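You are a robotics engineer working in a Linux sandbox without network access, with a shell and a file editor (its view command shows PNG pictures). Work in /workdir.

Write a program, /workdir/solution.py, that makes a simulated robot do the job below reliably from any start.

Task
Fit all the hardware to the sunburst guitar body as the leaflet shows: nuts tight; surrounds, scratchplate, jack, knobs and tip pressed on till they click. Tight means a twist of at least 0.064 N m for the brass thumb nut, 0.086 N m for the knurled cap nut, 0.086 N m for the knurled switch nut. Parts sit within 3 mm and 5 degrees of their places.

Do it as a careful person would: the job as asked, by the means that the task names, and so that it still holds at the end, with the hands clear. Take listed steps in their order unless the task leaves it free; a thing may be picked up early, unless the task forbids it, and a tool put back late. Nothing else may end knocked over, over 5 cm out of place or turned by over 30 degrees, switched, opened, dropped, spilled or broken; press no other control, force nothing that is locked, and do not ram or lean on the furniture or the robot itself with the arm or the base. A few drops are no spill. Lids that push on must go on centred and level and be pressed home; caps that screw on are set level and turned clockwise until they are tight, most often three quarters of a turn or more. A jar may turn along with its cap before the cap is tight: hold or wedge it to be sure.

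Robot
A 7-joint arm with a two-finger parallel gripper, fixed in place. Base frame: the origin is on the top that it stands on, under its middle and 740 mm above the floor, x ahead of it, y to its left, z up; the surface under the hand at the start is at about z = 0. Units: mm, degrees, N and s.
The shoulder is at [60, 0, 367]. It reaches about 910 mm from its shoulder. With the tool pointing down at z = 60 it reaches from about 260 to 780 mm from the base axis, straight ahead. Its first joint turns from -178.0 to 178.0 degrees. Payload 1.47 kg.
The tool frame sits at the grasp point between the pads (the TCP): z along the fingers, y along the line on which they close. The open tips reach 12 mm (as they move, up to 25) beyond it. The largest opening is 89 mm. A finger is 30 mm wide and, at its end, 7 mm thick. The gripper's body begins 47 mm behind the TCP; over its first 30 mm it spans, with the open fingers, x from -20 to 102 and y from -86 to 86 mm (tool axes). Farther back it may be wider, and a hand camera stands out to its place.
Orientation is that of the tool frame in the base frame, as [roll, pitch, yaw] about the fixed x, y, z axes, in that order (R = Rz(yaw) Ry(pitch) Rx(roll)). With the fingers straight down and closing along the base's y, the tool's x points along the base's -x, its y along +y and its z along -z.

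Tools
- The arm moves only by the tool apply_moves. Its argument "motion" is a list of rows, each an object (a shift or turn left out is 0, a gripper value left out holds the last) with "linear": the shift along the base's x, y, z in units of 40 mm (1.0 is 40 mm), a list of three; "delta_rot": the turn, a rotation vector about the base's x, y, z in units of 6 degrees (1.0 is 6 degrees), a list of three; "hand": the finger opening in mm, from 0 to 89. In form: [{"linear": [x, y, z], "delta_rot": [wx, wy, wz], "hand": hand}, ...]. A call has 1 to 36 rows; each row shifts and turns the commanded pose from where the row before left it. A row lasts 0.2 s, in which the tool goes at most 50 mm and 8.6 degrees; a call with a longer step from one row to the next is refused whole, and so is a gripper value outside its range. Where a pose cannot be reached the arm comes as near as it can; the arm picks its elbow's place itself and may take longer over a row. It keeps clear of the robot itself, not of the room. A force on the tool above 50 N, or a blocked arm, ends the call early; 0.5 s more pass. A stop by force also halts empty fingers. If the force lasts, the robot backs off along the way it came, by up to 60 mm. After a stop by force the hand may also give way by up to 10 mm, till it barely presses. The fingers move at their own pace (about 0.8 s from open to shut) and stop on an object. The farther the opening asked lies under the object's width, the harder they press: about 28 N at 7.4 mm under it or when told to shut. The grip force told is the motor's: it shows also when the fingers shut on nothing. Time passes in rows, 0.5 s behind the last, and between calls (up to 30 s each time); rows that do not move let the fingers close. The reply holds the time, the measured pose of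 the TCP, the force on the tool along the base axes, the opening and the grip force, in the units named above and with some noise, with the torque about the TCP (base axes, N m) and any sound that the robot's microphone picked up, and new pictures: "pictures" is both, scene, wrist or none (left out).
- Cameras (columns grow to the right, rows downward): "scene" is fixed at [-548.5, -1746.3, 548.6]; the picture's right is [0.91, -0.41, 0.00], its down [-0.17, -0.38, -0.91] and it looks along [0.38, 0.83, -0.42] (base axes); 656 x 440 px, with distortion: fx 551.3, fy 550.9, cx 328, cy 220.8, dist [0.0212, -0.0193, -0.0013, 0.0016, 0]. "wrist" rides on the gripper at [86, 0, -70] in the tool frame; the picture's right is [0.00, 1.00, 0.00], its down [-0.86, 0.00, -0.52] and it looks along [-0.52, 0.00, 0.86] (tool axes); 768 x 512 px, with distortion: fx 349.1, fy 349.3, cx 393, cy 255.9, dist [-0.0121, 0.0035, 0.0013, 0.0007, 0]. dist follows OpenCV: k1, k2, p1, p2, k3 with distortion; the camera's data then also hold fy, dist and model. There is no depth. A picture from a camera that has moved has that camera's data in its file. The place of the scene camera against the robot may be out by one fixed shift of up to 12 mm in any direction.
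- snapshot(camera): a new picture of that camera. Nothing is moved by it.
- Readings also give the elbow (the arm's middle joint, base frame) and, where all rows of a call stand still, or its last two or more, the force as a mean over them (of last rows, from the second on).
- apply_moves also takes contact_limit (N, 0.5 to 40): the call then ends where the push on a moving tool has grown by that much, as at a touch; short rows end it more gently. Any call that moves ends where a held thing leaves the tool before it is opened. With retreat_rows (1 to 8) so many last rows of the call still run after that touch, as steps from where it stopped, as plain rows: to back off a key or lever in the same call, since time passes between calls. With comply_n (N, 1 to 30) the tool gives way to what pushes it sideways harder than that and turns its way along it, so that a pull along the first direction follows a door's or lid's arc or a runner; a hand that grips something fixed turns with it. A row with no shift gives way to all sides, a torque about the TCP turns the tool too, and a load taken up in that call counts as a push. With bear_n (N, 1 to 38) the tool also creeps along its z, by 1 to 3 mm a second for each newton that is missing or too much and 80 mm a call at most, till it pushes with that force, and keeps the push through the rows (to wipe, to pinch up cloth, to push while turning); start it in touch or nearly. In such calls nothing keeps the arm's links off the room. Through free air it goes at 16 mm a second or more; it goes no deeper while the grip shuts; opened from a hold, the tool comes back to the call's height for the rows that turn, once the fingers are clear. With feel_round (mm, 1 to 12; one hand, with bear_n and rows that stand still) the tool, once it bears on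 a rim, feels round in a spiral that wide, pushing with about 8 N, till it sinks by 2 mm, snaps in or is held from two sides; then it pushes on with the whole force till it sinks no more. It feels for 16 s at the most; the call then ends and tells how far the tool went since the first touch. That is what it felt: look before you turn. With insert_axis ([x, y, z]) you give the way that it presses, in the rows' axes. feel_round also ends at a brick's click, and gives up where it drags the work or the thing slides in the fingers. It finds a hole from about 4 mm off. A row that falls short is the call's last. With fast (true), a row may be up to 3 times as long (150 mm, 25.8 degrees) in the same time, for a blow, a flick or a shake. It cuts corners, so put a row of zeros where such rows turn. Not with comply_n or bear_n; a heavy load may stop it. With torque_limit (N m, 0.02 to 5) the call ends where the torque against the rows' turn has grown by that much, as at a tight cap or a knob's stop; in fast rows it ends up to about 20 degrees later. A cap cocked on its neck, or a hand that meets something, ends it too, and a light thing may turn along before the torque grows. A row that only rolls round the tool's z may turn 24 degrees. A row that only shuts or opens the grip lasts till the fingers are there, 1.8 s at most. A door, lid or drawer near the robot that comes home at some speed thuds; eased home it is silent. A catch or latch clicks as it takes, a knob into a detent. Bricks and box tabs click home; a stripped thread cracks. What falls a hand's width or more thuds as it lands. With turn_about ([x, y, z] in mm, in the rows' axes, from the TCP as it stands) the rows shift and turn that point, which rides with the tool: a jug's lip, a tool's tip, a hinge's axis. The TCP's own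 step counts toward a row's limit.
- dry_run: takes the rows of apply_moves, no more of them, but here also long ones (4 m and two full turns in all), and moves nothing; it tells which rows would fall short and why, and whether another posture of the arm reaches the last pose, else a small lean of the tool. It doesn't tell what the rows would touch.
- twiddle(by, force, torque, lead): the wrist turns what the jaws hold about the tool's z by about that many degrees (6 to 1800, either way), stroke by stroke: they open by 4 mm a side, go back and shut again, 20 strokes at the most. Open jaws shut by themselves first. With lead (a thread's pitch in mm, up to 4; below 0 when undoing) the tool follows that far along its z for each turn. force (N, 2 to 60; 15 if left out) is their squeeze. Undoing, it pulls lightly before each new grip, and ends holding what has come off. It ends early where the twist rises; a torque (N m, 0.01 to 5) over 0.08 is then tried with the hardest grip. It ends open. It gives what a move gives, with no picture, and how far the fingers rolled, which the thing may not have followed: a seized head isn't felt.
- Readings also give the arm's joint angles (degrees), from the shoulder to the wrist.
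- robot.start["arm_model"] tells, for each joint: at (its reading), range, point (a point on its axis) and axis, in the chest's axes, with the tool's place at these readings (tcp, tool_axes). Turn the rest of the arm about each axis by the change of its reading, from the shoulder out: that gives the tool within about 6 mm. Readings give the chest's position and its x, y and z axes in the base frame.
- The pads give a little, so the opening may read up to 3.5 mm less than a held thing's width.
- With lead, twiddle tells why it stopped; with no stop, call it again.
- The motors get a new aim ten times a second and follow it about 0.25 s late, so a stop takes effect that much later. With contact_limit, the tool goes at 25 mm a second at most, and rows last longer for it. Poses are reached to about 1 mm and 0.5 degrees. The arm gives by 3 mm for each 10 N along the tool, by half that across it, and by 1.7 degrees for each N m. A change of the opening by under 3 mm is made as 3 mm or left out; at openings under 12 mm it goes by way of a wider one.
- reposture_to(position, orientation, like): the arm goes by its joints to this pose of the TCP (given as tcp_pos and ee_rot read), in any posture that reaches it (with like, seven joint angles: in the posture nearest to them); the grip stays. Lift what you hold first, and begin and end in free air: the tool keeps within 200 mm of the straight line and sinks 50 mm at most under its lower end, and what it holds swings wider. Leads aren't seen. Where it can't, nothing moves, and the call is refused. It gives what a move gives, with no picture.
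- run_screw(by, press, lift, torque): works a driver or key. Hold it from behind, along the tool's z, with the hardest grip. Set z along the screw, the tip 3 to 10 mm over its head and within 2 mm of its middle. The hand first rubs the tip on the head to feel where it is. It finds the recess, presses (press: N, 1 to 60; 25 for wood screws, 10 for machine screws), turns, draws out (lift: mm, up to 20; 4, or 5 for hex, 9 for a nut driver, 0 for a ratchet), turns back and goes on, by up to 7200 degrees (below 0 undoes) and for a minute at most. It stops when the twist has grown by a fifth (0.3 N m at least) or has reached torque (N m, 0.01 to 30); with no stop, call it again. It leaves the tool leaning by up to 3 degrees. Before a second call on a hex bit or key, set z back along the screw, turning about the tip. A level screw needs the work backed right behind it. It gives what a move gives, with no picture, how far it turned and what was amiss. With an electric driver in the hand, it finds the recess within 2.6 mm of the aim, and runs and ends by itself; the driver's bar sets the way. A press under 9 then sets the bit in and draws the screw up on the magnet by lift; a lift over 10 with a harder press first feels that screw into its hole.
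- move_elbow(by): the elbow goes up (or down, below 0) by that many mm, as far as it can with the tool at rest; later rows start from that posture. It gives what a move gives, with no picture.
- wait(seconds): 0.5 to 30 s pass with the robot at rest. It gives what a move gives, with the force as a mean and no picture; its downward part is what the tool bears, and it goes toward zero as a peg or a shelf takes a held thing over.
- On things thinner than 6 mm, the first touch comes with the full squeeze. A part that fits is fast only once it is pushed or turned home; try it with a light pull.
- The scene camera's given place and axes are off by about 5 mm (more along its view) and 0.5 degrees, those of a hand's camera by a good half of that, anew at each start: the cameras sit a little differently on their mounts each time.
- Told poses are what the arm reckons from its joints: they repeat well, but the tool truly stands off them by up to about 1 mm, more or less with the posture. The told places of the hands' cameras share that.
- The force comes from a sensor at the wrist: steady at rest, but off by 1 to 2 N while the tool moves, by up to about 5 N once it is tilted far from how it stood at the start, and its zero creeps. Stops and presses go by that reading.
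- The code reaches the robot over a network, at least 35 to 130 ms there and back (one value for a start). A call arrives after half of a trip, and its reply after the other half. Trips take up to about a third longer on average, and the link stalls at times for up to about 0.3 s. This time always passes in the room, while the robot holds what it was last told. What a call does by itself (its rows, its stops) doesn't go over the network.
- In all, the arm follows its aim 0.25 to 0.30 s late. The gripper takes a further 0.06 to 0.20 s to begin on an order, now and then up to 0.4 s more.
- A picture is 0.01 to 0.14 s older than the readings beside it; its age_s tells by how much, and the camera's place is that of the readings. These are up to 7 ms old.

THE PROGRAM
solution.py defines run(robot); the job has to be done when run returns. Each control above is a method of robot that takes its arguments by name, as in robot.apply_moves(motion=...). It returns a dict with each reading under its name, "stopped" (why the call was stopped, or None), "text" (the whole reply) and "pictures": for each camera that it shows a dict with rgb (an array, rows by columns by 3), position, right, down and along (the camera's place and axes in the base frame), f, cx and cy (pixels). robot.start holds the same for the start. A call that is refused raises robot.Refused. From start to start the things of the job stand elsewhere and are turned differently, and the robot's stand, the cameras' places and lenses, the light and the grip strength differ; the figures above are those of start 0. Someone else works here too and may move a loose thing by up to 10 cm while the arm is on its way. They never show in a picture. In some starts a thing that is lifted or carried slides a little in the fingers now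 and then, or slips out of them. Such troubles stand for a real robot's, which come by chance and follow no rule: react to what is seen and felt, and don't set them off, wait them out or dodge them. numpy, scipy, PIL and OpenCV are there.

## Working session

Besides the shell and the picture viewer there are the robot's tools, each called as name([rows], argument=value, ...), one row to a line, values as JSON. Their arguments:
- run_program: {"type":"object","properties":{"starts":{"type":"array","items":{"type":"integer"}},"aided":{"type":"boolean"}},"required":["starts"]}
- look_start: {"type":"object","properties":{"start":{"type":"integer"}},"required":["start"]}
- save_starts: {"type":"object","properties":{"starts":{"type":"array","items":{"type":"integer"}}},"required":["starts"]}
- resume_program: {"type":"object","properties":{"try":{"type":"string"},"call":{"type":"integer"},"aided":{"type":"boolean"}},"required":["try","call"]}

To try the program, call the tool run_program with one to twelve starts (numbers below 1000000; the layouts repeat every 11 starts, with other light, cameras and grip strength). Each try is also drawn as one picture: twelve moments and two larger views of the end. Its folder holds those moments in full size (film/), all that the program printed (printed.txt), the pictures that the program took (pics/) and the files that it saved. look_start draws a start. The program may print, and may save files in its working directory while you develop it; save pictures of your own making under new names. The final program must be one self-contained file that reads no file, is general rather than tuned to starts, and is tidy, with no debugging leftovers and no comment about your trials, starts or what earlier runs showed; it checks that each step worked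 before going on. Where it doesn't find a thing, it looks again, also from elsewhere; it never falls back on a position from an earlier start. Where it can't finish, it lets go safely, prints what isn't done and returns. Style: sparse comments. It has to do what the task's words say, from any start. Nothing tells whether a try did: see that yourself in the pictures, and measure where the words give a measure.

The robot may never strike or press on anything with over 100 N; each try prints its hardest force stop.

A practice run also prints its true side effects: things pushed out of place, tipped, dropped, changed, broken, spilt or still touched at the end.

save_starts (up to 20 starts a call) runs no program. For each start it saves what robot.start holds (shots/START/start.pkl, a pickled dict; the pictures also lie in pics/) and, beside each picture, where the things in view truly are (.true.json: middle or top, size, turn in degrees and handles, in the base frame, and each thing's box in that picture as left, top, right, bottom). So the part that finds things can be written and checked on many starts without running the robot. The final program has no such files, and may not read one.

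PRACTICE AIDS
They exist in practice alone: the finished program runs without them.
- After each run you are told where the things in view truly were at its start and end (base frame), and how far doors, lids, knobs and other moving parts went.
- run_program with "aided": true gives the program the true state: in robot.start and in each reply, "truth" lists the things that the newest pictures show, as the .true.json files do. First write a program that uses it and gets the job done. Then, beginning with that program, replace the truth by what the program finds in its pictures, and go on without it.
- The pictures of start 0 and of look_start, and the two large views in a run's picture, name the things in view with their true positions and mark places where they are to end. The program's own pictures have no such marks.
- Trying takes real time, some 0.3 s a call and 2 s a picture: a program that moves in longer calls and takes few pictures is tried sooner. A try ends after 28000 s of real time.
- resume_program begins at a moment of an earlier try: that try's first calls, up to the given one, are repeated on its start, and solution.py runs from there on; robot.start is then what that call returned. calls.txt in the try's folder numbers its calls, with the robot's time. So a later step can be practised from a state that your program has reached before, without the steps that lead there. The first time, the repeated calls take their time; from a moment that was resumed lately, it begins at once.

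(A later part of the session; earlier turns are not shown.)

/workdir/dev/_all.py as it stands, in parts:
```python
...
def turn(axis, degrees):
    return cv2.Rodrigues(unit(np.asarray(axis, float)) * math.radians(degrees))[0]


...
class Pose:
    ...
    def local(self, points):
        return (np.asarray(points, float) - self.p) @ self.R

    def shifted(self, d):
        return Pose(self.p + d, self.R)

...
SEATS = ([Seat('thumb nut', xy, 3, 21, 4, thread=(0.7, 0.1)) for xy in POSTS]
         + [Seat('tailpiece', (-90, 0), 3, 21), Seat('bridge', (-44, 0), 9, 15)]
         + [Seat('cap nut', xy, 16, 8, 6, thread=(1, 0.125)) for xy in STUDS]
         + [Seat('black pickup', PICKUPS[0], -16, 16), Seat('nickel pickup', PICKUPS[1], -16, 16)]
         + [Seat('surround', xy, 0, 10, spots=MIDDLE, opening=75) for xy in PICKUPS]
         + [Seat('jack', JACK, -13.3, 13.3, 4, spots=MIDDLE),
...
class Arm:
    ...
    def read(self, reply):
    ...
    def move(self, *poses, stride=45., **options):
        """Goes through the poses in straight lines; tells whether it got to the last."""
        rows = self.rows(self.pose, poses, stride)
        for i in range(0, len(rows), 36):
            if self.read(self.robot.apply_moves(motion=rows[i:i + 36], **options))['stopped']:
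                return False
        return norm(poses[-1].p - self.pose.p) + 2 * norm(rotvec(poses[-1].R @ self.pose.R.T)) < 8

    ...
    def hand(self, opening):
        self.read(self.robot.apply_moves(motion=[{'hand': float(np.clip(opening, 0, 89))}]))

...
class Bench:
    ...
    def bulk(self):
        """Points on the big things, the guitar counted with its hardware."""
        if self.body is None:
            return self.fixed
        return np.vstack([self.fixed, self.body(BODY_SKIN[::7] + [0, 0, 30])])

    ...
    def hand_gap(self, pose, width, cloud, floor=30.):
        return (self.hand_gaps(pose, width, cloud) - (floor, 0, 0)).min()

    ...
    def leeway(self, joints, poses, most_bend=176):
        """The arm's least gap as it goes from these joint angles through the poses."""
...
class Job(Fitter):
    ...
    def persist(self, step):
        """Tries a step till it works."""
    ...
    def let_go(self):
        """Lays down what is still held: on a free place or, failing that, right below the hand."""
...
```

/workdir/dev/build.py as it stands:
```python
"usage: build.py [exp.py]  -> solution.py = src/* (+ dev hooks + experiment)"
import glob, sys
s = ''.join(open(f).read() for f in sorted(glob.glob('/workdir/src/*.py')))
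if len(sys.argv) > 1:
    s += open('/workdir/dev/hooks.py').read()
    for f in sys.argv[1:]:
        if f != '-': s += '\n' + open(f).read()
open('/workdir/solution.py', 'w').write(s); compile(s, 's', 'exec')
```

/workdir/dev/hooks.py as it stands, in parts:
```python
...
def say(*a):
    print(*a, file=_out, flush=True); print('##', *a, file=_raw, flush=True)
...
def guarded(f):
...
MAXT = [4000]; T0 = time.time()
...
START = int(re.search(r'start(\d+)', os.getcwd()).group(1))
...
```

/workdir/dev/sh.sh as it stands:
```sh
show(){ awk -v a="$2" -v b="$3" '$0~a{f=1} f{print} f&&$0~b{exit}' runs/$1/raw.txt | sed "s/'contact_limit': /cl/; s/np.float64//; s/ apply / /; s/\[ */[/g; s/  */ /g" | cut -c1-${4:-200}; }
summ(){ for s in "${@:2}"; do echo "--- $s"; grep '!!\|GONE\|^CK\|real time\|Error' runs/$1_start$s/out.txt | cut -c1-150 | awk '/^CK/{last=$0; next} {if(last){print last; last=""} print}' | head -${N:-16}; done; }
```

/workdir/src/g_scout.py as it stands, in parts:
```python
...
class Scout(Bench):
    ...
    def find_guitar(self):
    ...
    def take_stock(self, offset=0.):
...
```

View /workdir/pics/t.jpg

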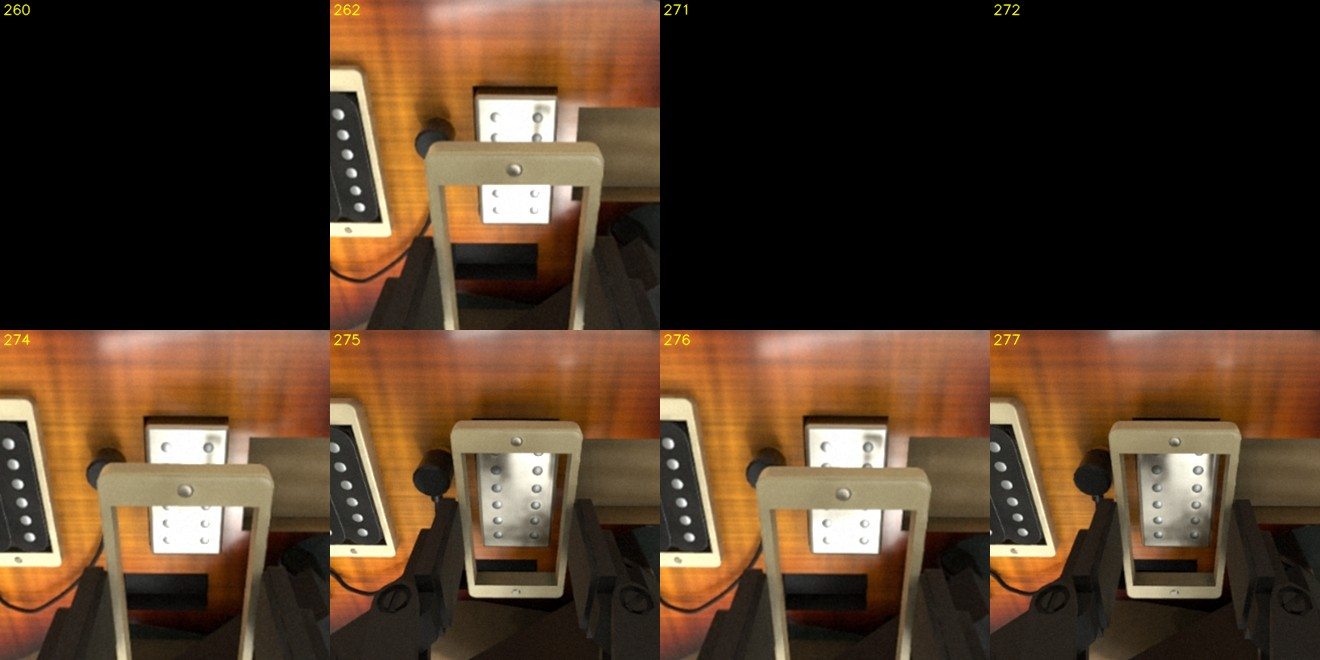

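```bash
cd /workdir; nproc; free -g | head -2; export OMP_NUM_THREADS=1; (python3 -u dev/t_travel.py 0 1 2 3 > /tmp/a.txt 2>&1 & python3 -u dev/t_travel.py 4 5 6 7 > /tmp/b.txt 2>&1 & python3 -u dev/t_travel.py 8 9 10 > /tmp/c.txt 2>&1; wait); cat /tmp/a.txt /tmp/b.txt /tmp/c.txt | cut -c1-600
```

```text
2
               total        used        free      shared  buff/cache   available
Mem:               3           0           2           0           1           3
0 51s DRAG battery -110 | gold knob t0 0>0 | NOPRESS scratchplate | switch nut t23 -23>0 | DRAG gold knob -0 | black knob t0 -10>-10 | tip t88 -8>70
1 103s black pickup t0 0>0 | DRAG thumb nut -90 | bridge t0 -10>-10 | Scap nut~-31 | cap nut t29 19>-10 | DRAG jack 0 | DRAG battery -170 | NOPRESS scratchplate | switch nut t17 -4>-20 | DRAG gold knob -50 | DRAG black knob -70 | tip t87 2>2 | tip t90 65>-15
2 113s spot~-22 | thumb nut t0 -10>-10 | thumb nut t0 -20>-20 | cap nut~-66 | cap nut t0 -10>-10 | surround t0 20>20 | jack t0 -10>-10 | black knob t11 1>-10 | Stip~-63 | tip t88 58>-20
3 42s nickel pickup t0 0>0 | DRAG nickel pickup -90 | surround~36 | DRAG jack -0 | DRAG battery -160 | DRAG gold knob -30 | gold knob t20 -11>-30 | seat black knob~85 | press~92 | seat black knob~108 | press~110 | tip t87 52>-25
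4 83s surround t0 0>0 | DRAG nickel pickup -100 | surround~35 | DRAG jack 0 | DRAG battery -160 | battery t0 sk12 40>40 | black knob t0 0>0 | tip t85 60>-25 | washer t17 -17>0 | DRAG gold knob -40 | gold knob t0 0>0 | black knob t0 -10>-10 | seat black knob~77 | press~88 | seat black knob~106 | press~109
5 46s Scap nut~-32 | cap nut t28 18>-10 | black pickup~37 | surround~41 | DRAG battery -110 | washer t15 5>2 | switch nut t0 0>0 | DRAG gold knob 0 | black knob t89 -24>65 | tip t92 -2>-2 | tip t90 -5>70
6 43s thumb nut t23 -23>0 | bridge t0 -10>-10 | Scap nut~-35 | cap nut t27 17>-10 | surround~39 | surround~35 | DRAG battery -110 | DRAG gold knob 0 | black knob t75 25>-34 | tip t97 -2>-2 | tip t90 -5>70
7 52s Stailpiece~22 | spot~-23 | tailpiece t0 sk24 -10>-10 | bridge t0 -20>-20 | surround t0 0>0 | DRAG battery -60 | NOPRESS scratchplate | gold knob t19 9>-10 | Sgold knob~37 | gold knob t88 48>-28 | tip t90 70>-10
8 84s thumb nut t21 -21>0 | tailpiece t0 0>0 | Scap nut~-30 | cap nut t29 19>-10 | surround~35 | DRAG battery -110 | battery t0 sk24 50>50 | DRAG gold knob 0 | gold knob t0 0>0 | black knob views 1 | black knob t0 60>60 | tip t88 -13>-13 | spot~41 | tip t90 -5>70
9 145s thumb nut t21 -21>0 | cap nut t0 -10>-10 | black pickup~43 | surround t0 0>0 | nickel pickup t0 0>0 | DRAG nickel pickup -90 | DRAG jack 0 | DRAG battery -160 | tip t87 -17>70 | scratchplate t0 sk36 0>0 | DRAG gold knob -30 | gold knob t180 -20>70 | gold knob t90 50>-34 | gold knob t90 50>-34 | black knob views 2 | Sblack knob~55 | black knob t180 60>-30 | black knob t90 -20>70 | seat black knob~85 | press~92 | Sblack knob~31 | black knob t20 10>-10 | seat black knob~107 | press~110
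10 46s thumb nut t0 -10>-10 | Sthumb nut~26 | thumb nut t23 23>0 | Sblack pickup~72 | spot~-42 | black pickup t0 -10>-10 | DRAG nickel pickup -40 | DRAG jack -0 | seat jack~37 | press~34 | DRAG battery -110 | DRAG gold knob 0 | Sgold knob~23 | gold knob t84 4>4 | gold knob t90 -20>70 | seat black knob~67 | press~84 | seat black knob~101 | press~108
```

```bash
cd /workdir; cat > dev/x14.py <<'EOF'
import random
RNG = random.Random(START)
def inject(j):
    a = j.arm; left = {}; busy = [0]
    def wrap_call(f):
        def g(*p, **k):
            r = f(*p, **k); n = len(j.fitted)
            if j.held and r and not busy[0] and n < len(SEATS) and j.held.kind is SEATS[n].kind and a.pose.p[2] > 70 and a.width > j.held.kind.band.width - 5:
                left.setdefault(n, RNG.randint(1, 6)); left[n] -= 1
                if left[n] == 0:
                    busy[0] = 1; here = a.pose; w = j.held.kind.band.width; d = turn(Z, RNG.uniform(0, 360)) @ X
                    there = Pose(here.p + d * RNG.uniform(5, 30) + Z * 10, turn(turn(Z, RNG.uniform(0, 360)) @ X, RNG.uniform(10, 32)) @ here.R)
                    if j.hand_gap(there, w + 20, j.bulk()) < 15 or j.leeway(a.joints, [there]) < 0: there = here.shifted(Z * 4)
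                    rows = a.rows(here, [there]); rows[-1]['hand'] = min(w + 20, 89)
                    a.read(a.robot.apply_moves(motion=rows + [{}])); a.hand(w - 8); a.move(here); a.stalls += 1
                    say('  INJECTED drop', j.held.kind.name, j.frame.local(here.p), a.width); busy[0] = 0
                    return False
            return r
        return g
    a.jump, a.move = wrap_call(a.jump), wrap_call(a.move)
    j.find_guitar(); j.take_stock()
    while len(j.fitted) < len(SEATS):
        try: j.persist(j.fit_next)
        except GiveUp as e:
            say('  !! SKIP', e); j.let_go(); j.fitted.append(SEATS[len(j.fitted)])
if START in (47, 53): Job.work = inject; SEATS[:] = SEATS[:10]; MAXT[0] = 3700
elif START in (49, 52): Job.work = inject; SEATS[:] = [SEATS[2]] + SEATS[10:]; MAXT[0] = 3700
run = guarded(run)
EOF
python3 dev/build.py dev/x14.py; rm -rf dev/src_035; cp -r src dev/src_035
```

```text
(no output)
```

run_program(starts=[44,45,47,49,50,51,52,53], aided=true)

```text
start 44: the program ran to its end; ended at 3407 s after 1464 calls; force stops 0; side effects: none; picture: runs/035_start44/film.png
truly, at the start (base frame, mm): guitar bridge middle [36.0, -245.0, 7.0], turned 120.0 degrees; guitar tailpiece middle [370.0, -140.0, 7.0], turned -91.0 degrees; black humbucker middle [195.0, 378.0, 13.0], turned -79.0 degrees; blue block battery middle [528.0, -243.0, 9.0], turned 82.0 degrees; black switch washer middle [313.0, -304.0, 18.0], turned -90.0 degrees; brass thumb nut middle [283.0, -239.0, 13.0], turned -81.0 degrees; knurled cap nut middle [261.0, -200.0, 23.0], turned -90.0 degrees; brass thumb nut middle [210.0, -280.0, 13.0], turned -93.0 degrees; knurled cap nut middle [246.0, -272.0, 16.0], turned -85.0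 degrees; cream pickup surround middle [205.0, 515.0, 4.0], turned 73.0 degrees; cream pickup surround middle [470.0, 500.0, 4.0], turned 28.0 degrees; cream scratchplate middle [451.0, -272.0, 7.0], turned 104.0 degrees; knurled switch nut middle [330.0, -199.0, 17.0], turned -86.0 degrees; amber switch tip middle [524.0, -305.0, 6.0], turned -138.0 degrees; gold volume knob middle [459.0, -293.0, 21.0], turned 173.0 degrees; gold volume knob middle [265.0, -151.0, 8.0], turned 129.0 degrees
truly, at the end (base frame, mm): guitar bridge middle [330.0, 184.0, 61.0], turned -88.0 degrees; guitar tailpiece middle [329.0, 229.0, 55.0], turned -88.0 degrees; nickel humbucker middle [335.0, 50.0, 42.0], turned 92.0 degrees; black humbucker middle [332.0, 140.0, 42.0], turned -88.0 degrees; black switch washer middle [416.0, -6.0, 46.0], turned -28.0 degrees; brass thumb nut middle [367.0, 184.0, 51.0], turned -67.0 degrees; knurled cap nut middle [369.0, 231.0, 67.0], turned -11.0 degrees; brass thumb nut middle [293.0, 182.0, 51.0], turned 33.0 degrees; knurled cap nut middle [287.0, 228.0, 67.0], turned 159.0 degrees; cream pickup surround middle [335.0, 49.0, 49.0], turned 92.0 degrees; cream pickup surround middle [332.0, 139.0, 49.0], turned -88.0 degrees; cream scratchplate middle [261.0, 55.0, 45.0], turned -88.0 degrees; knurled switch nut middle [415.0, -6.0, 51.0], turned 13.0 degrees; amber switch tip middle [415.0, -6.0, 68.0], turned -105.0 degrees; gold volume knob middle [249.0, 224.0, 56.0], turned -56.0 degrees; gold volume knob middle [242.0, 174.0, 56.0], turned -108.0 degrees
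All the hardware is fitted.

start 45: the program ran to its end; ended at 3168 s after 1320 calls; force stops 0; side effects: none; picture: runs/035_start45/film.png
truly, at the start (base frame, mm): guitar bridge middle [205.0, -130.0, 7.0], turned -88.0 degrees; guitar tailpiece middle [360.0, -165.0, 7.0], turned 89.0 degrees; nickel humbucker middle [220.0, 552.0, 13.0], turned 169.0 degrees; black humbucker middle [276.0, 443.0, 13.0], turned 175.0 degrees; blue block battery middle [405.0, -396.0, 9.0], turned -112.0 degrees; black switch washer middle [286.0, -301.0, 15.0], turned -93.0 degrees; knurled cap nut middle [249.0, -249.0, 19.0], turned -102.0 degrees; knurled cap nut middle [217.0, -286.0, 16.0], turned -114.0 degrees; cream pickup surround middle [505.0, 427.0, 4.0], turned -58.0 degrees; cream scratchplate middle [518.0, -228.0, 7.0], turned 132.0 degrees; knurled switch nut middle [295.0, -229.0, 14.0], turned -79.0 degrees; amber switch tip middle [409.0, -116.0, 6.0], turned -67.0 degrees; gold volume knob middle [336.0, -387.0, 8.0], turned -106.0 degrees; gold volume knob middle [266.0, -178.0, 18.0], turned 87.0 degrees; black tone knob middle [368.0, -219.0, 8.0], turned -25.0 degrees; black tone knob middle [427.0, -328.0, 8.0], turned -58.0 degrees
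truly, at the end (base frame, mm): guitar bridge middle [283.0, 165.0, 61.0], turned 92.0 degrees; guitar tailpiece middle [283.0, 210.0, 55.0], turned 92.0 degrees; nickel humbucker middle [286.0, 31.0, 42.0], turned -88.0 degrees; black humbucker middle [285.0, 121.0, 42.0], turned -88.0 degrees; black switch washer middle [367.0, -25.0, 46.0], turned -11.0 degrees; brass thumb nut middle [247.0, 164.0, 51.0], turned 50.0 degrees; knurled cap nut middle [241.0, 209.0, 67.0], turned 54.0 degrees; brass thumb nut middle [320.0, 166.0, 51.0], turned -76.0 degrees; knurled cap nut middle [323.0, 212.0, 67.0], turned 34.0 degrees; cream pickup surround middle [285.0, 121.0, 49.0], turned -88.0 degrees; cream pickup surround middle [287.0, 31.0, 49.0], turned 91.0 degrees; cream scratchplate middle [213.0, 38.0, 45.0], turned -88.0 degrees; knurled switch nut middle [367.0, -25.0, 51.0], turned -8.0 degrees; amber switch tip middle [367.0, -25.0, 68.0], turned 110.0 degrees; gold volume knob middle [202.0, 206.0, 56.0], turned -43.0 degrees; gold volume knob middle [196.0, 156.0, 56.0], turned -120.0 degrees
All the hardware is fitted.

start 47: the program ran to its end; ended at 2753 s after 1039 calls; force stops 0; side effects: none; picture: runs/035_start47/film.png
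truly, at the start (base frame, mm): guitar bridge middle [230.0, -130.0, 7.0], turned 68.0 degrees; guitar tailpiece middle [320.0, 128.0, 7.0], turned -45.0 degrees; blue block battery middle [484.0, 258.0, 9.0], turned 116.0 degrees; black switch washer middle [401.0, -29.0, 18.0], turned -45.0 degrees; brass thumb nut middle [304.0, -74.0, 13.0], turned -40.0 degrees; knurled cap nut middle [292.0, -13.0, 16.0], turned -52.0 degrees; brass thumb nut middle [340.0, -89.0, 13.0], turned -41.0 degrees; knurled cap nut middle [354.0, -42.0, 16.0], turned -62.0 degrees; cream pickup surround middle [-264.0, 354.0, 4.0], turned 80.0 degrees; cream scratchplate middle [527.0, 75.0, 7.0], turned 167.0 degrees; knurled switch nut middle [327.0, 65.0, 14.0], turned -45.0 degrees; amber switch tip middle [471.0, 196.0, 6.0], turned 65.0 degrees; gold volume knob middle [481.0, 143.0, 8.0], turned -28.0 degrees; gold volume knob middle [239.0, -38.0, 21.0], turned 45.0 degrees; black tone knob middle [427.0, -68.0, 8.0], turned 138.0 degrees; black tone knob middle [351.0, 23.0, 18.0], turned -160.0 degrees
truly, at the end (base frame, mm): guitar bridge middle [87.0, 315.0, 61.0], turned -45.0 degrees; guitar tailpiece middle [55.0, 348.0, 55.0], turned -45.0 degrees; nickel humbucker middle [-43.0, 445.0, 15.0], turned -71.0 degrees; black humbucker middle [-231.0, 481.0, 19.0], turned 58.0 degrees; blue block battery middle [484.0, 258.0, 9.0], turned 116.0 degrees; black switch washer middle [401.0, -29.0, 18.0], turned -45.0 degrees; brass thumb nut middle [61.0, 289.0, 51.0], turned -111.0 degrees; knurled cap nut middle [25.0, 319.0, 67.0], turned -52.0 degrees; brass thumb nut middle [113.0, 342.0, 51.0], turned 98.0 degrees; knurled cap nut middle [83.0, 377.0, 67.0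], turned 118.0 degrees; cream pickup surround middle [-157.0, 349.0, 4.0], turned 152.0 degrees; cream pickup surround middle [118.0, 284.0, 49.0], turned -45.0 degrees; cream scratchplate middle [527.0, 75.0, 7.0], turned 167.0 degrees; knurled switch nut middle [327.0, 65.0, 14.0], turned -45.0 degrees; gold volume knob middle [483.0, 140.0, 8.0], turned -32.0 degrees; gold volume knob middle [239.0, -38.0, 21.0], turned 45.0 degrees
All the hardware is fitted.

start 49: the program ran to its end; ended at 3707 s after 1574 calls; force stops 0; side effects: none; picture: runs/035_start49/film.png
truly, at the start (base frame, mm): guitar bridge middle [269.0, 80.0, 7.0], turned 143.0 degrees; guitar tailpiece middle [550.0, 295.0, 7.0], turned 4.0 degrees; black humbucker middle [-275.0, 478.0, 13.0], turned 128.0 degrees; blue block battery middle [500.0, 242.0, 9.0], turned 133.0 degrees; black switch washer middle [458.0, 31.0, 15.0], turned -43.0 degrees; brass thumb nut middle [341.0, 52.0, 13.0], turned -46.0 degrees; knurled cap nut middle [348.0, 2.0, 19.0], turned -67.0 degrees; brass thumb nut middle [378.0, -61.0, 13.0], turned -47.0 degrees; knurled cap nut middle [400.0, -30.0, 23.0], turned -45.0 degrees; cream scratchplate middle [539.0, 107.0, 7.0], turned -48.0 degrees; knurled switch nut middle [417.0, 72.0, 14.0], turned -40.0 degrees; amber switch tip middle [493.0, 200.0, 6.0], turned -72.0 degrees; gold volume knob middle [305.0, -78.0, 8.0], turned -18.0 degrees; gold volume knob middle [367.0, 104.0, 18.0], turned -63.0 degrees; black tone knob middle [461.0, 113.0, 12.0], turned 133.0 degrees; black tone knob middle [291.0, -132.0, 8.0], turned 29.0 degrees
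truly, at the end (base frame, mm): guitar bridge middle [269.0, 80.0, 7.0], turned 143.0 degrees; guitar tailpiece middle [632.0, 291.0, 7.0], turned -7.0 degrees; nickel humbucker middle [240.0, -230.0, 13.0], turned 128.0 degrees; black humbucker middle [-275.0, 478.0, 13.0], turned 128.0 degrees; blue block battery middle [500.0, 242.0, 9.0], turned 133.0 degrees; black switch washer middle [313.0, 271.0, 46.0], turned 108.0 degrees; knurled cap nut middle [348.0, 2.0, 19.0], turned -67.0 degrees; brass thumb nut middle [378.0, -61.0, 13.0], turned -47.0 degrees; knurled cap nut middle [400.0, -30.0, 23.0], turned -45.0 degrees; cream scratchplate middle [558.0, 109.0, 7.0], turned -59.0 degrees; amber switch tip middle [493.0, 200.0, 6.0], turned -72.0 degrees; gold volume knob middle [415.0, 85.0, 23.0], turned 80.0 degrees; black tone knob middle [461.0, 113.0, 12.0], turned 133.0 degrees; black tone knob middle [291.0, -132.0, 8.0], turned 29.0 degrees; round jack cup middle [552.0, -5.0, 10.0], turned -147.0 degrees; grey stock carton middle [676.0, 166.0, 17.0], turned -47.0 degrees
CRASH ion.py", line 2302, in look2
    if a.reply['time'] > MAXT[0]: raise RuntimeError('dev time limit')
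                                  ^^^^^^^^^^^^^^^^^^^^^^^^^^^^^^^^^^^^
RuntimeError: dev time limit

start 50: the program ran to its end; ended at 3192 s after 1366 calls; force stops 0; side effects: none; picture: runs/035_start50/film.png
truly, at the start (base frame, mm): guitar bridge middle [241.0, 60.0, 7.0], turned -51.0 degrees; guitar tailpiece middle [441.0, 231.0, 7.0], turned 151.0 degrees; black humbucker middle [87.0, 680.0, 13.0], turned -90.0 degrees; blue block battery middle [498.0, 184.0, 9.0], turned -51.0 degrees; black switch washer middle [436.0, 6.0, 18.0], turned -45.0 degrees; knurled cap nut middle [348.0, 1.0, 19.0], turned -61.0 degrees; brass thumb nut middle [402.0, 56.0, 17.0], turned -13.0 degrees; knurled cap nut middle [383.0, -15.0, 16.0], turned -43.0 degrees; cream pickup surround middle [-205.0, 341.0, 4.0], turned -155.0 degrees; cream pickup surround middle [-266.0, 507.0, 4.0], turned 99.0 degrees; cream scratchplate middle [607.0, 93.0, 7.0], turned 128.0 degrees; knurled switch nut middle [363.0, 80.0, 21.0], turned -45.0 degrees; amber switch tip middle [534.0, 161.0, 6.0], turned -38.0 degrees; gold volume knob middle [335.0, 115.0, 8.0], turned 147.0 degrees; gold volume knob middle [399.0, 117.0, 25.0], turned 40.0 degrees; black tone knob middle [555.0, 88.0, 8.0], turned -126.0 degrees
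truly, at the end (base frame, mm): guitar bridge middle [121.0, 351.0, 61.0], turned 136.0 degrees; guitar tailpiece middle [88.0, 383.0, 54.0], turned -44.0 degrees; nickel humbucker middle [216.0, 257.0, 42.0], turned 136.0 degrees; black humbucker middle [153.0, 321.0, 42.0], turned 136.0 degrees; black switch washer middle [313.0, 273.0, 46.0], turned 11.0 degrees; brass thumb nut middle [147.0, 377.0, 51.0], turned 114.0 degrees; knurled cap nut middle [59.0, 353.0, 67.0], turned 88.0 degrees; brass thumb nut middle [95.0, 324.0, 51.0], turned 90.0 degrees; knurled cap nut middle [116.0, 412.0, 67.0], turned 83.0 degrees; cream pickup surround middle [153.0, 320.0, 49.0], turned 136.0 degrees; cream pickup surround middle [217.0, 257.0, 49.0], turned 135.0 degrees; cream scratchplate middle [160.0, 211.0, 45.0], turned -44.0 degrees; knurled switch nut middle [313.0, 273.0, 51.0], turned -6.0 degrees; amber switch tip middle [313.0, 273.0, 68.0], turned 84.0 degrees; gold volume knob middle [64.0, 283.0, 56.0], turned -83.0 degrees; gold volume knob middle [34.0, 324.0, 56.0], turned 73.0 degrees
All the hardware is fitted.

start 51: the program ran to its end; ended at 2947 s after 1190 calls; force stops 0; side effects: none; picture: runs/035_start51/film.png
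truly, at the start (base frame, mm): guitar bridge middle [205.0, -82.0, 7.0], turned -87.0 degrees; guitar tailpiece middle [618.0, -120.0, 7.0], turned 53.0 degrees; nickel humbucker middle [57.0, 321.0, 13.0], turned 118.0 degrees; black humbucker middle [107.0, 406.0, 13.0], turned 68.0 degrees; blue block battery middle [405.0, -93.0, 9.0], turned -104.0 degrees; knurled cap nut middle [352.0, -160.0, 16.0], turned -76.0 degrees; cream pickup surround middle [336.0, 457.0, 4.0], turned 25.0 degrees; cream scratchplate middle [462.0, -241.0, 7.0], turned -112.0 degrees; amber switch tip middle [482.0, -76.0, 6.0], turned 67.0 degrees; gold volume knob middle [239.0, -60.0, 12.0], turned -175.0 degrees; gold volume knob middle [354.0, -241.0, 21.0], turned 133.0 degrees; black tone knob middle [160.0, -230.0, 8.0], turned -156.0 degrees; black tone knob middle [311.0, -99.0, 8.0], turned 91.0 degrees; round jack cup middle [458.0, -259.0, 24.0], turned 54.0 degrees; guitar body leaflet middle [596.0, 160.0, 133.0], turned -90.0 degrees; sunburst guitar body middle [335.0, 159.0, 36.0], turned -90.0 degrees
truly, at the end (base frame, mm): guitar bridge middle [332.0, 212.0, 61.0], turned -89.0 degrees; guitar tailpiece middle [333.0, 257.0, 55.0], turned -89.0 degrees; nickel humbucker middle [334.0, 78.0, 42.0], turned 91.0 degrees; black humbucker middle [333.0, 168.0, 42.0], turned -90.0 degrees; black switch washer middle [413.0, 21.0, 46.0], turned -2.0 degrees; brass thumb nut middle [370.0, 212.0, 51.0], turned -1.0 degrees; knurled cap nut middle [291.0, 257.0, 67.0], turned -76.0 degrees; brass thumb nut middle [296.0, 211.0, 51.0], turned 67.0 degrees; knurled cap nut middle [373.0, 258.0, 67.0], turned -45.0 degrees; cream pickup surround middle [333.0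, 168.0, 49.0], turned 90.0 degrees; cream pickup surround middle [334.0, 78.0, 49.0], turned -89.0 degrees; cream scratchplate middle [260.0, 86.0, 45.0], turned -89.0 degrees; knurled switch nut middle [413.0, 21.0, 51.0], turned -88.0 degrees; amber switch tip middle [413.0, 21.0, 68.0], turned 89.0 degrees; gold volume knob middle [245.0, 205.0, 56.0], turned 41.0 degrees; gold volume knob middle [252.0, 255.0, 56.0], turned -80.0 degrees
All the hardware is fitted.

start 52: the program ran to its end; ended at 3397 s after 1517 calls; force stops 1, the hardest at 50 N; side effects: none; picture: runs/035_start52/film.png
truly, at the start (base frame, mm): guitar bridge middle [310.0, 128.0, 7.0], turned 142.0 degrees; guitar tailpiece middle [375.0, 141.0, 7.0], turned 137.0 degrees; black humbucker middle [-74.0, 633.0, 13.0], turned 114.0 degrees; blue block battery middle [578.0, 331.0, 9.0], turned -144.0 degrees; black switch washer middle [436.0, 6.0, 18.0], turned -45.0 degrees; brass thumb nut middle [337.0, -40.0, 16.0], turned -37.0 degrees; knurled cap nut middle [363.0, 28.0, 16.0], turned -39.0 degrees; knurled cap nut middle [389.0, -20.0, 19.0], turned -50.0 degrees; cream scratchplate middle [559.0, 114.0, 7.0], turned 51.0 degrees; knurled switch nut middle [363.0, 80.0, 21.0], turned -45.0 degrees; amber switch tip middle [409.0, 83.0, 16.0], turned -65.0 degrees; gold volume knob middle [563.0, 181.0, 8.0], turned -73.0 degrees; gold volume knob middle [462.0, -20.0, 8.0], turned -156.0 degrees; black tone knob middle [556.0, 41.0, 8.0], turned 161.0 degrees; black tone knob middle [563.0, 361.0, 8.0], turned -106.0 degrees; round jack cup middle [453.0, 229.0, 11.0], turned 177.0 degrees
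truly, at the end (base frame, mm): guitar bridge middle [310.0, 128.0, 7.0], turned 142.0 degrees; guitar tailpiece middle [359.0, -35.0, 20.0], turned 152.0 degrees; nickel humbucker middle [59.0, 617.0, 13.0], turned -69.0 degrees; black humbucker middle [-74.0, 633.0, 13.0], turned 114.0 degrees; blue block battery middle [551.0, 248.0, 9.0], turned -108.0 degrees; brass thumb nut middle [306.0, -165.0, 3.0], turned 57.0 degrees; knurled cap nut middle [234.0, -235.0, 6.0], turned 74.0 degrees; knurled cap nut middle [307.0, -248.0, 6.0], turned 40.0 degrees; cream scratchplate middle [561.0, 113.0, 7.0], turned 53.0 degrees; amber switch tip middle [558.0, -83.0, 9.0], turned -10.0 degrees; black tone knob middle [563.0, 361.0, 8.0], turned -106.0 degrees; round jack cup middle [441.0, 220.0, 10.0], turned -63.0 degrees; black plug middle [573.0, -95.0, 10.0], turned 169.0 degrees; purple plug middle [540.0, -63.0, 10.0], turned 162.0 degrees; white plug middle [605.0, -128.0, 10.0], turned 175.0 degrees; white lead middle [528.0, -165.0, 6.0]
The jack is seen to be home, but no click was heard.
All the hardware is fitted.

start 53: the program ran to its end; ended at 3818 s after 834 calls; force stops 0; side effects: none; picture: runs/035_start53/film.png
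truly, at the start (base frame, mm): guitar bridge middle [543.0, 265.0, 7.0], turned 151.0 degrees; guitar tailpiece middle [290.0, 110.0, 7.0], turned -45.0 degrees; blue block battery middle [406.0, 196.0, 9.0], turned 64.0 degrees; black switch washer middle [401.0, -29.0, 18.0], turned -45.0 degrees; brass thumb nut middle [333.0, -54.0, 13.0], turned -33.0 degrees; knurled cap nut middle [306.0, 15.0, 16.0], turned -35.0 degrees; brass thumb nut middle [297.0, -79.0, 16.0], turned -50.0 degrees; knurled cap nut middle [272.0, -23.0, 16.0], turned -42.0 degrees; cream scratchplate middle [484.0, 107.0, 7.0], turned -60.0 degrees; knurled switch nut middle [382.0, 35.0, 14.0], turned -32.0 degrees; amber switch tip middle [520.0, 80.0, 19.0], turned 90.0 degrees; gold volume knob middle [446.0, 128.0, 12.0], turned -92.0 degrees; gold volume knob middle [289.0, 66.0, 8.0], turned -159.0 degrees; black tone knob middle [351.0, -2.0, 21.0], turned -154.0 degrees; black tone knob middle [592.0, 247.0, 8.0], turned -98.0 degrees; round jack cup middle [268.0, -115.0, 11.0], turned 150.0 degrees
truly, at the end (base frame, mm): guitar bridge middle [543.0, 265.0, 7.0], turned 151.0 degrees; guitar tailpiece middle [290.0, 110.0, 7.0], turned -45.0 degrees; blue block battery middle [406.0, 196.0, 9.0], turned 64.0 degrees; black switch washer middle [401.0, -29.0, 18.0], turned -45.0 degrees; brass thumb nut middle [114.0, 341.0, 51.0], turned -93.0 degrees; knurled cap nut middle [306.0, 15.0, 16.0], turned -35.0 degrees; brass thumb nut middle [114.0, 341.0, 57.0], turned -172.0 degrees; knurled cap nut middle [272.0, -23.0, 16.0], turned -42.0 degrees; cream scratchplate middle [484.0, 107.0, 7.0], turned -60.0 degrees; knurled switch nut middle [382.0, 34.0, 14.0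], turned -32.0 degrees; amber switch tip middle [520.0, 80.0, 19.0], turned 90.0 degrees; gold volume knob middle [446.0, 128.0, 12.0], turned -92.0 degrees; gold volume knob middle [289.0, 66.0, 8.0], turned -159.0 degrees; black tone knob middle [351.0, -14.0, 18.0], turned -172.0 degrees; black tone knob middle [592.0, 247.0, 8.0], turned -98.0 degrees; round jack cup middle [268.0, -115.0, 11.0], turned 150.0 degrees
CRASH ion.py", line 2302, in look2
    if a.reply['time'] > MAXT[0]: raise RuntimeError('dev time limit')
                                  ^^^^^^^^^^^^^^^^^^^^^^^^^^^^^^^^^^^^
RuntimeError: dev time limit
```

```bash
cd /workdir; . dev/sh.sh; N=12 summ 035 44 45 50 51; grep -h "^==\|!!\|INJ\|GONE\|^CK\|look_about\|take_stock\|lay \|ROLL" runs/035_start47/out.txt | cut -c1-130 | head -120
```

```text
--- 44
CK n=5 t=1013.3 call=334 real=1213 cpu=67
  !! insert t1045 v74: the part has left the fingers
CK n=9 t=1556.0 call=566 real=1829 cpu=97
  !! insert t1583 v118: the part has left the fingers
  !! mount t1688 v133: the place of the surround is out of reach
  !! mount t1827 v149: the place of the surround is out of reach
  !! mount t1977 v165: the place of the surround is out of reach
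CK n=11 t=2214.6 call=888 real=2533 cpu=204
  !! insert t2287 v194: the part has left the fingers
CK n=20 t=3401.7 call=1463 real=4300 cpu=285
real time 4303
--- 45
CK n=1 t=424.2 call=147 real=610 cpu=67
  !! drag t532 v53: the guitar did not slide
CK n=13 t=2098.2 call=825 real=2440 cpu=168
  !! take t2125 v160: the fingers missed the washer
CK n=19 t=2881.4 call=1173 real=3635 cpu=245
  !! take t2929 v223: the fingers met something above the tip
CK n=20 t=3130.0 call=1303 real=3973 cpu=274
real time 4057
--- 50
CK n=3 t=778.1 call=270 real=912 cpu=72
  !! insert t864 v69: the part has left the fingers
  !! mount t963 v85: the bridge is not home and fast
CK n=6 t=1717.6 call=630 real=1890 cpu=125
  inspect v126 black pickup GONE
CK n=20 t=3186.3 call=1365 real=3706 cpu=222
real time 3709
--- 51
CK n=17 t=2601.6 call=1006 real=3263 cpu=148
  inspect v184 black knob GONE
CK n=20 t=2908.1 call=1173 real=3626 cpu=168
real time 3699
  take_stock 20 missing []
CK n=0 t=128.1 call=74 real=317 cpu=65
== thumb nut
  INJECTED drop thumb nut [ 479.7 -139.5  130.4] 12.0
  !! insert t190 v35: the part has left the fingers
  look_about v41 [ 479.7 -140.1    0. ] missing []
== thumb nut
CK n=1 t=472.9 call=170 real=637 cpu=74
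== thumb nut
  INJECTED drop thumb nut [278.9 101.9 128.8] 11.6
  !! insert t508 v52: the part has left the fingers
  look_about v58 [278.6 101.    0. ] missing []
== thumb nut
  lay [370.  229.4   2.8] t0
CK n=2 t=841.2 call=296 real=965 cpu=89
== tailpiece
  INJECTED drop tailpiece [253.4  30.4 152.4] 10.4
  !! insert t878 v73: the part has left the fingers
  look_about v79 [252.5  30.1   0. ] missing []
== tailpiece
CK n=3 t=968.9 call=367 real=1068 cpu=105
== bridge
  INJECTED drop bridge [ 403.8 -207.6   81.4] 4.4
  !! leave t1005 v90: the part has left the fingers
  look_about v96 [ 393.2 -211.1    0. ] missing []
== bridge
  inspect v101 bridge ROLL0 [ 410.7 -306.3    6.4] t0 s0.45 [true-est [0.8 0.3 0.6] t90]
  lay [ 430.  -329.9    9.7] t53
CK n=4 t=1161.8 call=471 real=1218 cpu=121
== cap nut
  INJECTED drop cap nut [397.2 -66.2  91.6] 9.6
  !! leave t1194 v113: the part has left the fingers
  look_about v119 [397.5 -66.2   0. ] missing []
== cap nut
CK n=5 t=1485.5 call=569 real=1569 cpu=133
== cap nut
  INJECTED drop cap nut [350.4 -72.6  92.5] 9.6
  !! leave t1533 v130: the part has left the fingers
  look_about v136 [349.9 -73.    0. ] missing []
== cap nut
CK n=6 t=1816.8 call=677 real=1972 cpu=151
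== black pickup
  INJECTED drop black pickup [-197.   -51.   196.7] 29.6
  !! insert t1880 v147: the part has left the fingers
  look_about v153 [-0.2  0.8  0. ] missing []
== black pickup
  inspect v158 black pickup ROLL1 [ 0.4  0.5 32.9] t0 s0.59 [true-est [-386.8 -102.9  -13.9] t90]
  !! mount t1937 v158: the fingers have no room at the black pickup
== black pickup
  inspect v165 black pickup ROLL1 [ 0.4  0.3 29.9] t0 s0.57 [true-est [-386.9 -102.5  -10.9] t90]
  !! mount t1979 v165: the fingers have no room at the black pickup
== black pickup
  inspect v172 black pickup ROLL1 [ 0.4  0.5 32.7] t0 s0.60 
  !! mount t2023 v172: the fingers have no room at the black pickup
== black pickup
  inspect v179 black pickup ROLL1 [ 0.3  0.4 32.6] t0 s0.58 
  !! mount t2067 v179: the fingers have no room at the black pickup
== black pickup
  inspect v186 black pickup ROLL1 [ 0.4  0.4 32.7] t0 s0.59 
  !! mount t2112 v186: the fingers have no room at the black pickup
== black pickup
  inspect v193 black pickup ROLL1 [ 0.4  0.5 32.5] t0 s0.60 [true-est [-386.8 -102.9  -13.5] t90]
  !! mount t2155 v193: the fingers have no room at the black pickup
  !! SKIP the fingers have no room at the black pickup
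== nickel pickup
  INJECTED drop nickel pickup [-257.9   -5.7   98.6] 29.6
  !! lay t2240 v197: the part has left the fingers
  look_about v203 [ 449.7 -269.8    0. ] missing []
== nickel pickup
  !! drag t2274 v203: the fingers have no room at the black pickup
== nickel pickup
  !! drag t2302 v205: the fingers have no room at the black pickup
== nickel pickup
  !! drag t2326 v207: the fingers have no room at the black pickup
== nickel pickup
  !! drag t2351 v209: the fingers have no room at the black pickup
== nickel pickup
  !! drag t2375 v211: the fingers have no room at the black pickup
== nickel pickup
  !! drag t2400 v213: the fingers have no room at the black pickup
  !! SKIP the fingers have no room at the black pickup
== surround
  INJECTED drop surround [-175.4  -46.8  146.7] 38.0
  !! insert t2465 v217: the part has left the fingers
  look_about v223 [0.7 0.8 0. ] missing ['surround']
== surround
CK n=9 t=2592.3 call=1008 real=2794 cpu=411
== surround
  !! drag t2592 v233: the fingers have no room at the black pickup
== surround
  !! drag t2613 v235: the fingers have no room at the black pickup
== surround
  !! drag t2638 v237: the fingers have no room at the black pickup
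== surround
  !! drag t2663 v239: the fingers have no room at the black pickup
== surround
  !! drag t2688 v241: the fingers have no room at the black pickup
== surround
  !! drag t2711 v243: the fingers have no room at the black pickup
== surround
  !! drag t2736 v245: the fingers have no room at the black pickup
  !! SKIP the fingers have no room at the black pickup
```

```bash
cd /workdir; f(){ grep -h "^==\|!!\|INJ\|GONE\|^CK\|look_about\|take_stock\|lay \|ROLL\|inspect\|gap\|redisc\|drag" runs/035_start$1/out.txt | sed 's/  */ /g; s/\[ /[/g; s/ call=.*//; s/true-est/te/' | cut -c1-120; }; f 53 | head -60; echo; f 44 | sed -n '/CK n=9/,/CK n=10/p'; echo;  f 50 | sed -n '/CK n=3/,/CK n=4/p'
```

```text
 take_stock 20 missing []
CK n=0 t=127.5
== thumb nut
 inspect v34 thumb nut [391.5 -87.3 12.9] t0 s0.70 [te [0.5 0.1 0.1] t0]
 INJECTED drop thumb nut [374.1 1.8 132. ] 11.6
 !! insert t194 v35: the part has left the fingers
 look_about v41 [374.1 1.4 0. ] missing []
== thumb nut
 inspect v44 thumb nut [338.9 7.1 12.9] t0 s0.69 [te [0.8 0.5 0.1] t180]
 gap v48 1.2 [te [0.9 1.5 0.1] t180]
 gap v49 1.2 [te [1.3 1.4 0.1] t180]
 gap v50 1.0 [te [1.1 1.3 0.1] t180]
 gap v51 0.7 [te [1. 1.4 0.1] t180]
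 !! mount t1603 v51: the thumb nut is not home and fast
 look_about v57 [-44.4 37. 0. ] missing []
== thumb nut
 gap v60 -0.5 [te [1. 1.6 0.1] t180]
 rediscover -0.5
 gap v61 0.7 [te [0.8 0.2 0.1] t180]
 gap v62 1.0 [te [1.4 1.3 0.1] t180]
 gap v63 -0.5 [te [0.7 0.3 0.1] t180]
 gap v64 0.8 [te [1.2 1.5 0.1] t180]
 !! mount t2677 v64: the thumb nut is not home and fast
 look_about v70 [-43.8 36.7 0. ] missing []
== thumb nut
 inspect v73 thumb nut [383.5 -130.1 16.5] t23 s0.67 [te [0.7 -0.1 -0.5] t22]
 lay [450. -230. 3.4] t0
 inspect v77 thumb nut [449.8 -230.9 2.9] t0 s0.70 [te [0.1 0.8 0.1] t0]
 gap v84 6.6 [te [0.7 0.8 0.1] t180]
 gap v88 6.4 [te [1. 0.3 0.1] t180]
 fast, height = tight or arm.clicks > clicks, self.gap(seat)
 File "solution.py", line 1973, in gap

CK n=9 t=1556.0
== surround
 inspect v117 surround [-397.3 -129.9 4. ] t0 s0.75 [te [-0.2 1. 0. ] t0]
 !! insert t1583 v118: the part has left the fingers
 look_about v124 [-401.8 -185.9 0. ] missing []
== surround
 inspect v127 surround [-405.4 -192.1 4. ] t0 s0.71 [te [-0.2 1.2 0. ] t0]
 lay [-410.3 -190.2 4.4] t0
 inspect v133 surround [-409.8 -191.1 4. ] t0 s0.69 [te [-0.8 0.2 0. ] t0]
 !! mount t1688 v133: the place of the surround is out of reach
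== surround
 drag 50 True dragged 48.9
 inspect v143 surround [-409.7 -191.1 4. ] t0 s0.72 [te [-0.9 0.2 0. ] t0]
 lay [-410. -189.7 4.2] t0
 inspect v149 surround [-409.4 -189.7 4. ] t0 s0.73 [te [-0.2 0.8 0. ] t0]
 !! mount t1827 v149: the place of the surround is out of reach
== surround
 drag -19 True dragged 30.5
 inspect v159 surround [-409.4 -189.7 4. ] t0 s0.72 [te [-0.2 0.8 0. ] t0]
 lay [-409.9 -190.1 4.1] t0
 inspect v165 surround [-409.7 -191.4 4. ] t0 s0.72 [te [-0.9 0.5 0. ] t0]
 !! mount t1977 v165: the place of the surround is out of reach
== surround
 drag -61 True dragged -32.3
 inspect v173 surround [-409.8 -191.4 4. ] t0 s0.72 [te [-0.8 0.5 0. ] t0]
 gap v177 -0.8 [te [-0.6 0.7 0. ] t0]
CK n=10 t=2103.7

CK n=3 t=778.1
== bridge
 inspect v64 bridge [246. -122.4 5.2] t0 s0.77 [te [-0.5 0.2 1.8] t0]
 lay [449.4 -290.3 5.3] t0
 inspect v68 bridge [449.8 -290.5 5.2] t0 s0.70 [te [-0.3 0.4 1.8] t0]
 !! insert t864 v69: the part has left the fingers
 look_about v75 [461.3 -234.4 0. ] missing []
== bridge
 inspect v78 bridge [454.4 -240.4 5.2] t0 s0.58 [te [-0.5 -0.2 1.8] t180]
 gap v85 3.0 [te [0.4 -0.5 1.8] t180]
 !! mount t963 v85: the bridge is not home and fast
 look_about v91 [-43.6 0. 0. ] missing []
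== bridge
 inspect v94 bridge [-43.2 -0.9 60.7] t0 s0.58 [te [-0.3 0. 0.3] t180]
 lay [450. -289.9 6.7] t0
 drag -40 True dragged -39.2
 inspect v101 bridge [450.1 -289.5 5.2] t0 s0.58 
 gap v105 1.4 [te [0.2 0.7 1.8] t180]
CK n=4 t=1143.4
```

```bash
cd /workdir; f(){ grep -h "!!\|INJ\|GONE\|^CK\|look_about\|take_stock\|lay \|ROLL\|inspect\|gap\|redisc\|drag" runs/035_start$1/out.txt | sed 's/  */ /g; s/\[ /[/g; s/ call=.*//; s/true-est/te/' | cut -c1-110; }; f 49 | head -120
```

```text
 take_stock 20 missing []
CK n=0 t=133.3
 inspect v36 tailpiece [299.9 261.5 6.5] t0 s0.68 [te [0.3 0.1 0.5] t0]
 INJECTED drop tailpiece [300.1 260.8 97.3] 10.3
 !! leave t194 v37: the part has left the fingers
 look_about v43 [300.3 261.4 0. ] missing []
 inspect v48 tailpiece ROLL0 [428.4 150.7 9. ] t0 s0.28 [te [-67.2 165.8 -2. ] t0]
 inspect v51 scratchplate [424.7 119.8 6.3] t0 s0.67 [te [-0. 0.6 0.7] t0]
 !! take t334 v52: the fingers missed the scratchplate
 inspect v57 tailpiece [436.2 161.1 6.5] t0 s0.27 [te [-74.9 155.5 0.5] t0]
 inspect v60 jack [404.1 178.3 11. ] t0 s0.44 
 lay [511.2 69.6 10.6] t0
 inspect v66 tailpiece ROLL0 [426.6 159.7 9. ] t0 s0.27 [te [-65.3 156.8 -2. ] t0]
 !! mount t440 v66: the fingers have no room at the tailpiece
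 inspect v73 tailpiece ROLL0 [432.4 158.7 9. ] t0 s0.27 [te [-71.1 157.9 -2. ] t0]
 inspect v76 scratchplate [427.8 127.7 6.3] t0 s0.68 [te [0.5 0.4 0.7] t0]
 !! take t594 v77: the fingers missed the scratchplate
 inspect v84 tailpiece ROLL0 [433.8 153.2 9. ] t0 s0.29 [te [-72.6 163.3 -2. ] t0]
 inspect v87 scratchplate GONE
 !! mount t672 v87: a part has moved
 inspect v92 tailpiece [434.6 150.4 6.5] t0 s0.30 [te [-73.4 166.1 0.5] t0]
 !! take t712 v93: the fingers met something above the tailpiece
 inspect v98 tailpiece [444.5 148.1 6.5] t0 s0.33 [te [-83.2 168.4 0.5] t0]
 !! take t749 v99: the fingers met something above the tailpiece
 !! SKIP the fingers met something above the tailpiece
 inspect v102 jack [509.6 70.4 11. ] t0 s0.45 [te [0.5 0.8 0. ] t0]
 INJECTED drop jack [509.1 70.7 91. ] 17.3
 !! leave t778 v103: the part has left the fingers
 look_about v109 [509.3 70.5 0. ] missing ['jack', 'scratchplate']
 take_stock 19 missing []
 inspect v140 jack GONE
 look_about v144 [262.1 -91.3 10.6] missing ['jack']
 take_stock 19 missing []
 inspect v164 jack GONE
 look_about v168 [262.4 -92.8 11.1] missing []
 inspect v173 jack GONE
 look_about v177 [260. -74.2 13. ] missing ['jack']
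 take_stock 19 missing []
 inspect v204 jack GONE
 look_about v208 [259.5 -70.9 11.3] missing ['jack']
 take_stock 18 missing ['jack']
 look_about v227 [0. 0.1 45. ] missing ['jack']
 take_stock 18 missing ['jack']
 look_about v257 [0. 0.1 45. ] missing []
 !! mount t1645 v257: the jack is not to be seen
 !! SKIP the jack is not to be seen
 inspect v260 nickel pickup [-259.2 -38.8 12.7] t0 s0.39 [te [0.9 0.1 0.3] t0]
 lay [449.6 -329.5 13.1] t0
 inspect v264 jack GONE
 !! drag t1747 v264: a part has moved
 !! drag t1789 v269: the guitar did not slide
 !! drag t1830 v274: the guitar did not slide
 !! drag t1871 v279: the guitar did not slide
 !! drag t1912 v284: the guitar did not slide
 !! drag t1954 v289: the guitar did not slide
 !! drag t1995 v294: the guitar did not slide
 !! SKIP the guitar did not slide
 !! drag t2025 v297: the guitar did not slide
 !! drag t2067 v302: the guitar did not slide
 !! drag t2110 v307: the guitar did not slide
 !! drag t2153 v312: the guitar did not slide
 !! drag t2195 v317: the guitar did not slide
 !! drag t2237 v322: the guitar did not slide
 !! drag t2279 v327: the guitar did not slide
 !! SKIP the guitar did not slide
 inspect v330 washer [420.5 9.3 15.2] t15 s0.63 [te [0.2 0. -0.2] t14]
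 INJECTED drop washer [420.3 7.6 91.8] 24.0
 !! leave t2312 v331: the part has left the fingers
 look_about v337 [420.6 9.6 0. ] missing []
 inspect v340 washer [402.1 16. 11.2] t0 s0.69 [te [0.3 0.5 -0.2] t180]
 !! take t2371 v341: the fingers missed the washer
 inspect v346 washer GONE
 look_about v350 [402. 16. 11.2] missing []
 inspect v353 washer [403.7 16.9 11.2] t0 s0.66 [te [0.8 0.3 -0.2] t180]
 gap v357 1.0 [te [0.2 0.6 -0.2] t180]
CK n=5 t=2459.5
 inspect v360 switch nut [362.1 8.7 13.8] t0 s0.67 [te [0.6 0.9 0.2] t0]
 INJECTED drop switch nut [503.1 -210. 83.3] 11.5
 !! lay t2501 v361: the part has left the fingers
 look_about v367 [504.7 -197.7 0. ] missing []
 inspect v370 switch nut [504.8 -187.6 3.8] t0 s0.59 [te [0.6 0.7 0.2] t0]
 gap v374 0.1 [te [0.6 0.1 -0.2] t0]
CK n=6 t=2790.1
 inspect v377 gold knob [304.5 -2.8 17.5] t0 s0.65 [te [0.2 -0.1 0.5] t0]
 INJECTED drop gold knob [364.5 -33.8 137.2] 16.8
 !! insert t2825 v378: the part has left the fingers
 look_about v384 [364.9 -33.3 0. ] missing []
 inspect v387 gold knob [388.3 -175.5 7.5] t0 s0.66 [te [0.5 -0.3 0.5] t0]
 gap v391 0.3 [te [0.5 -0.3 0.2] t0]
CK n=7 t=2925.2
 inspect v396 gold knob [396.6 34.2 22.4] t89 s0.58 [te [0.9 0. -0.4] t90]
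 INJECTED drop gold knob [413.5 31.7 94.5] 16.8
 !! leave t2968 v397: the part has left the fingers
 look_about v403 [397.6 33.5 0. ] missing []
 inspect v406 gold knob GONE
 look_about v410 [351.5 16.8 21.8] missing []
 inspect v413 gold knob GONE
 look_about v417 [351.8 17.2 22.9] missing ['gold knob']
 take_stock 13 missing []
 inspect v435 gold knob GONE
 look_about v439 [286.1 188.4 12.6] missing ['gold knob']
 take_stock 12 missing ['gold knob']
 look_about v469 [0.1 0.1 45. ] missing ['gold knob']
 take_stock 12 missing ['gold knob']
 look_about v495 [0.1 0.1 45. ] missing ['gold knob']
 take_stock 12 missing ['gold knob']
 look_about v514 [0.1 0.1 45. ] missing ['gold knob']
 take_stock 13 missing []
 hint, part = likely.centre, self.inspect(likely)
 File "solution.py", line 1461, in inspect
```

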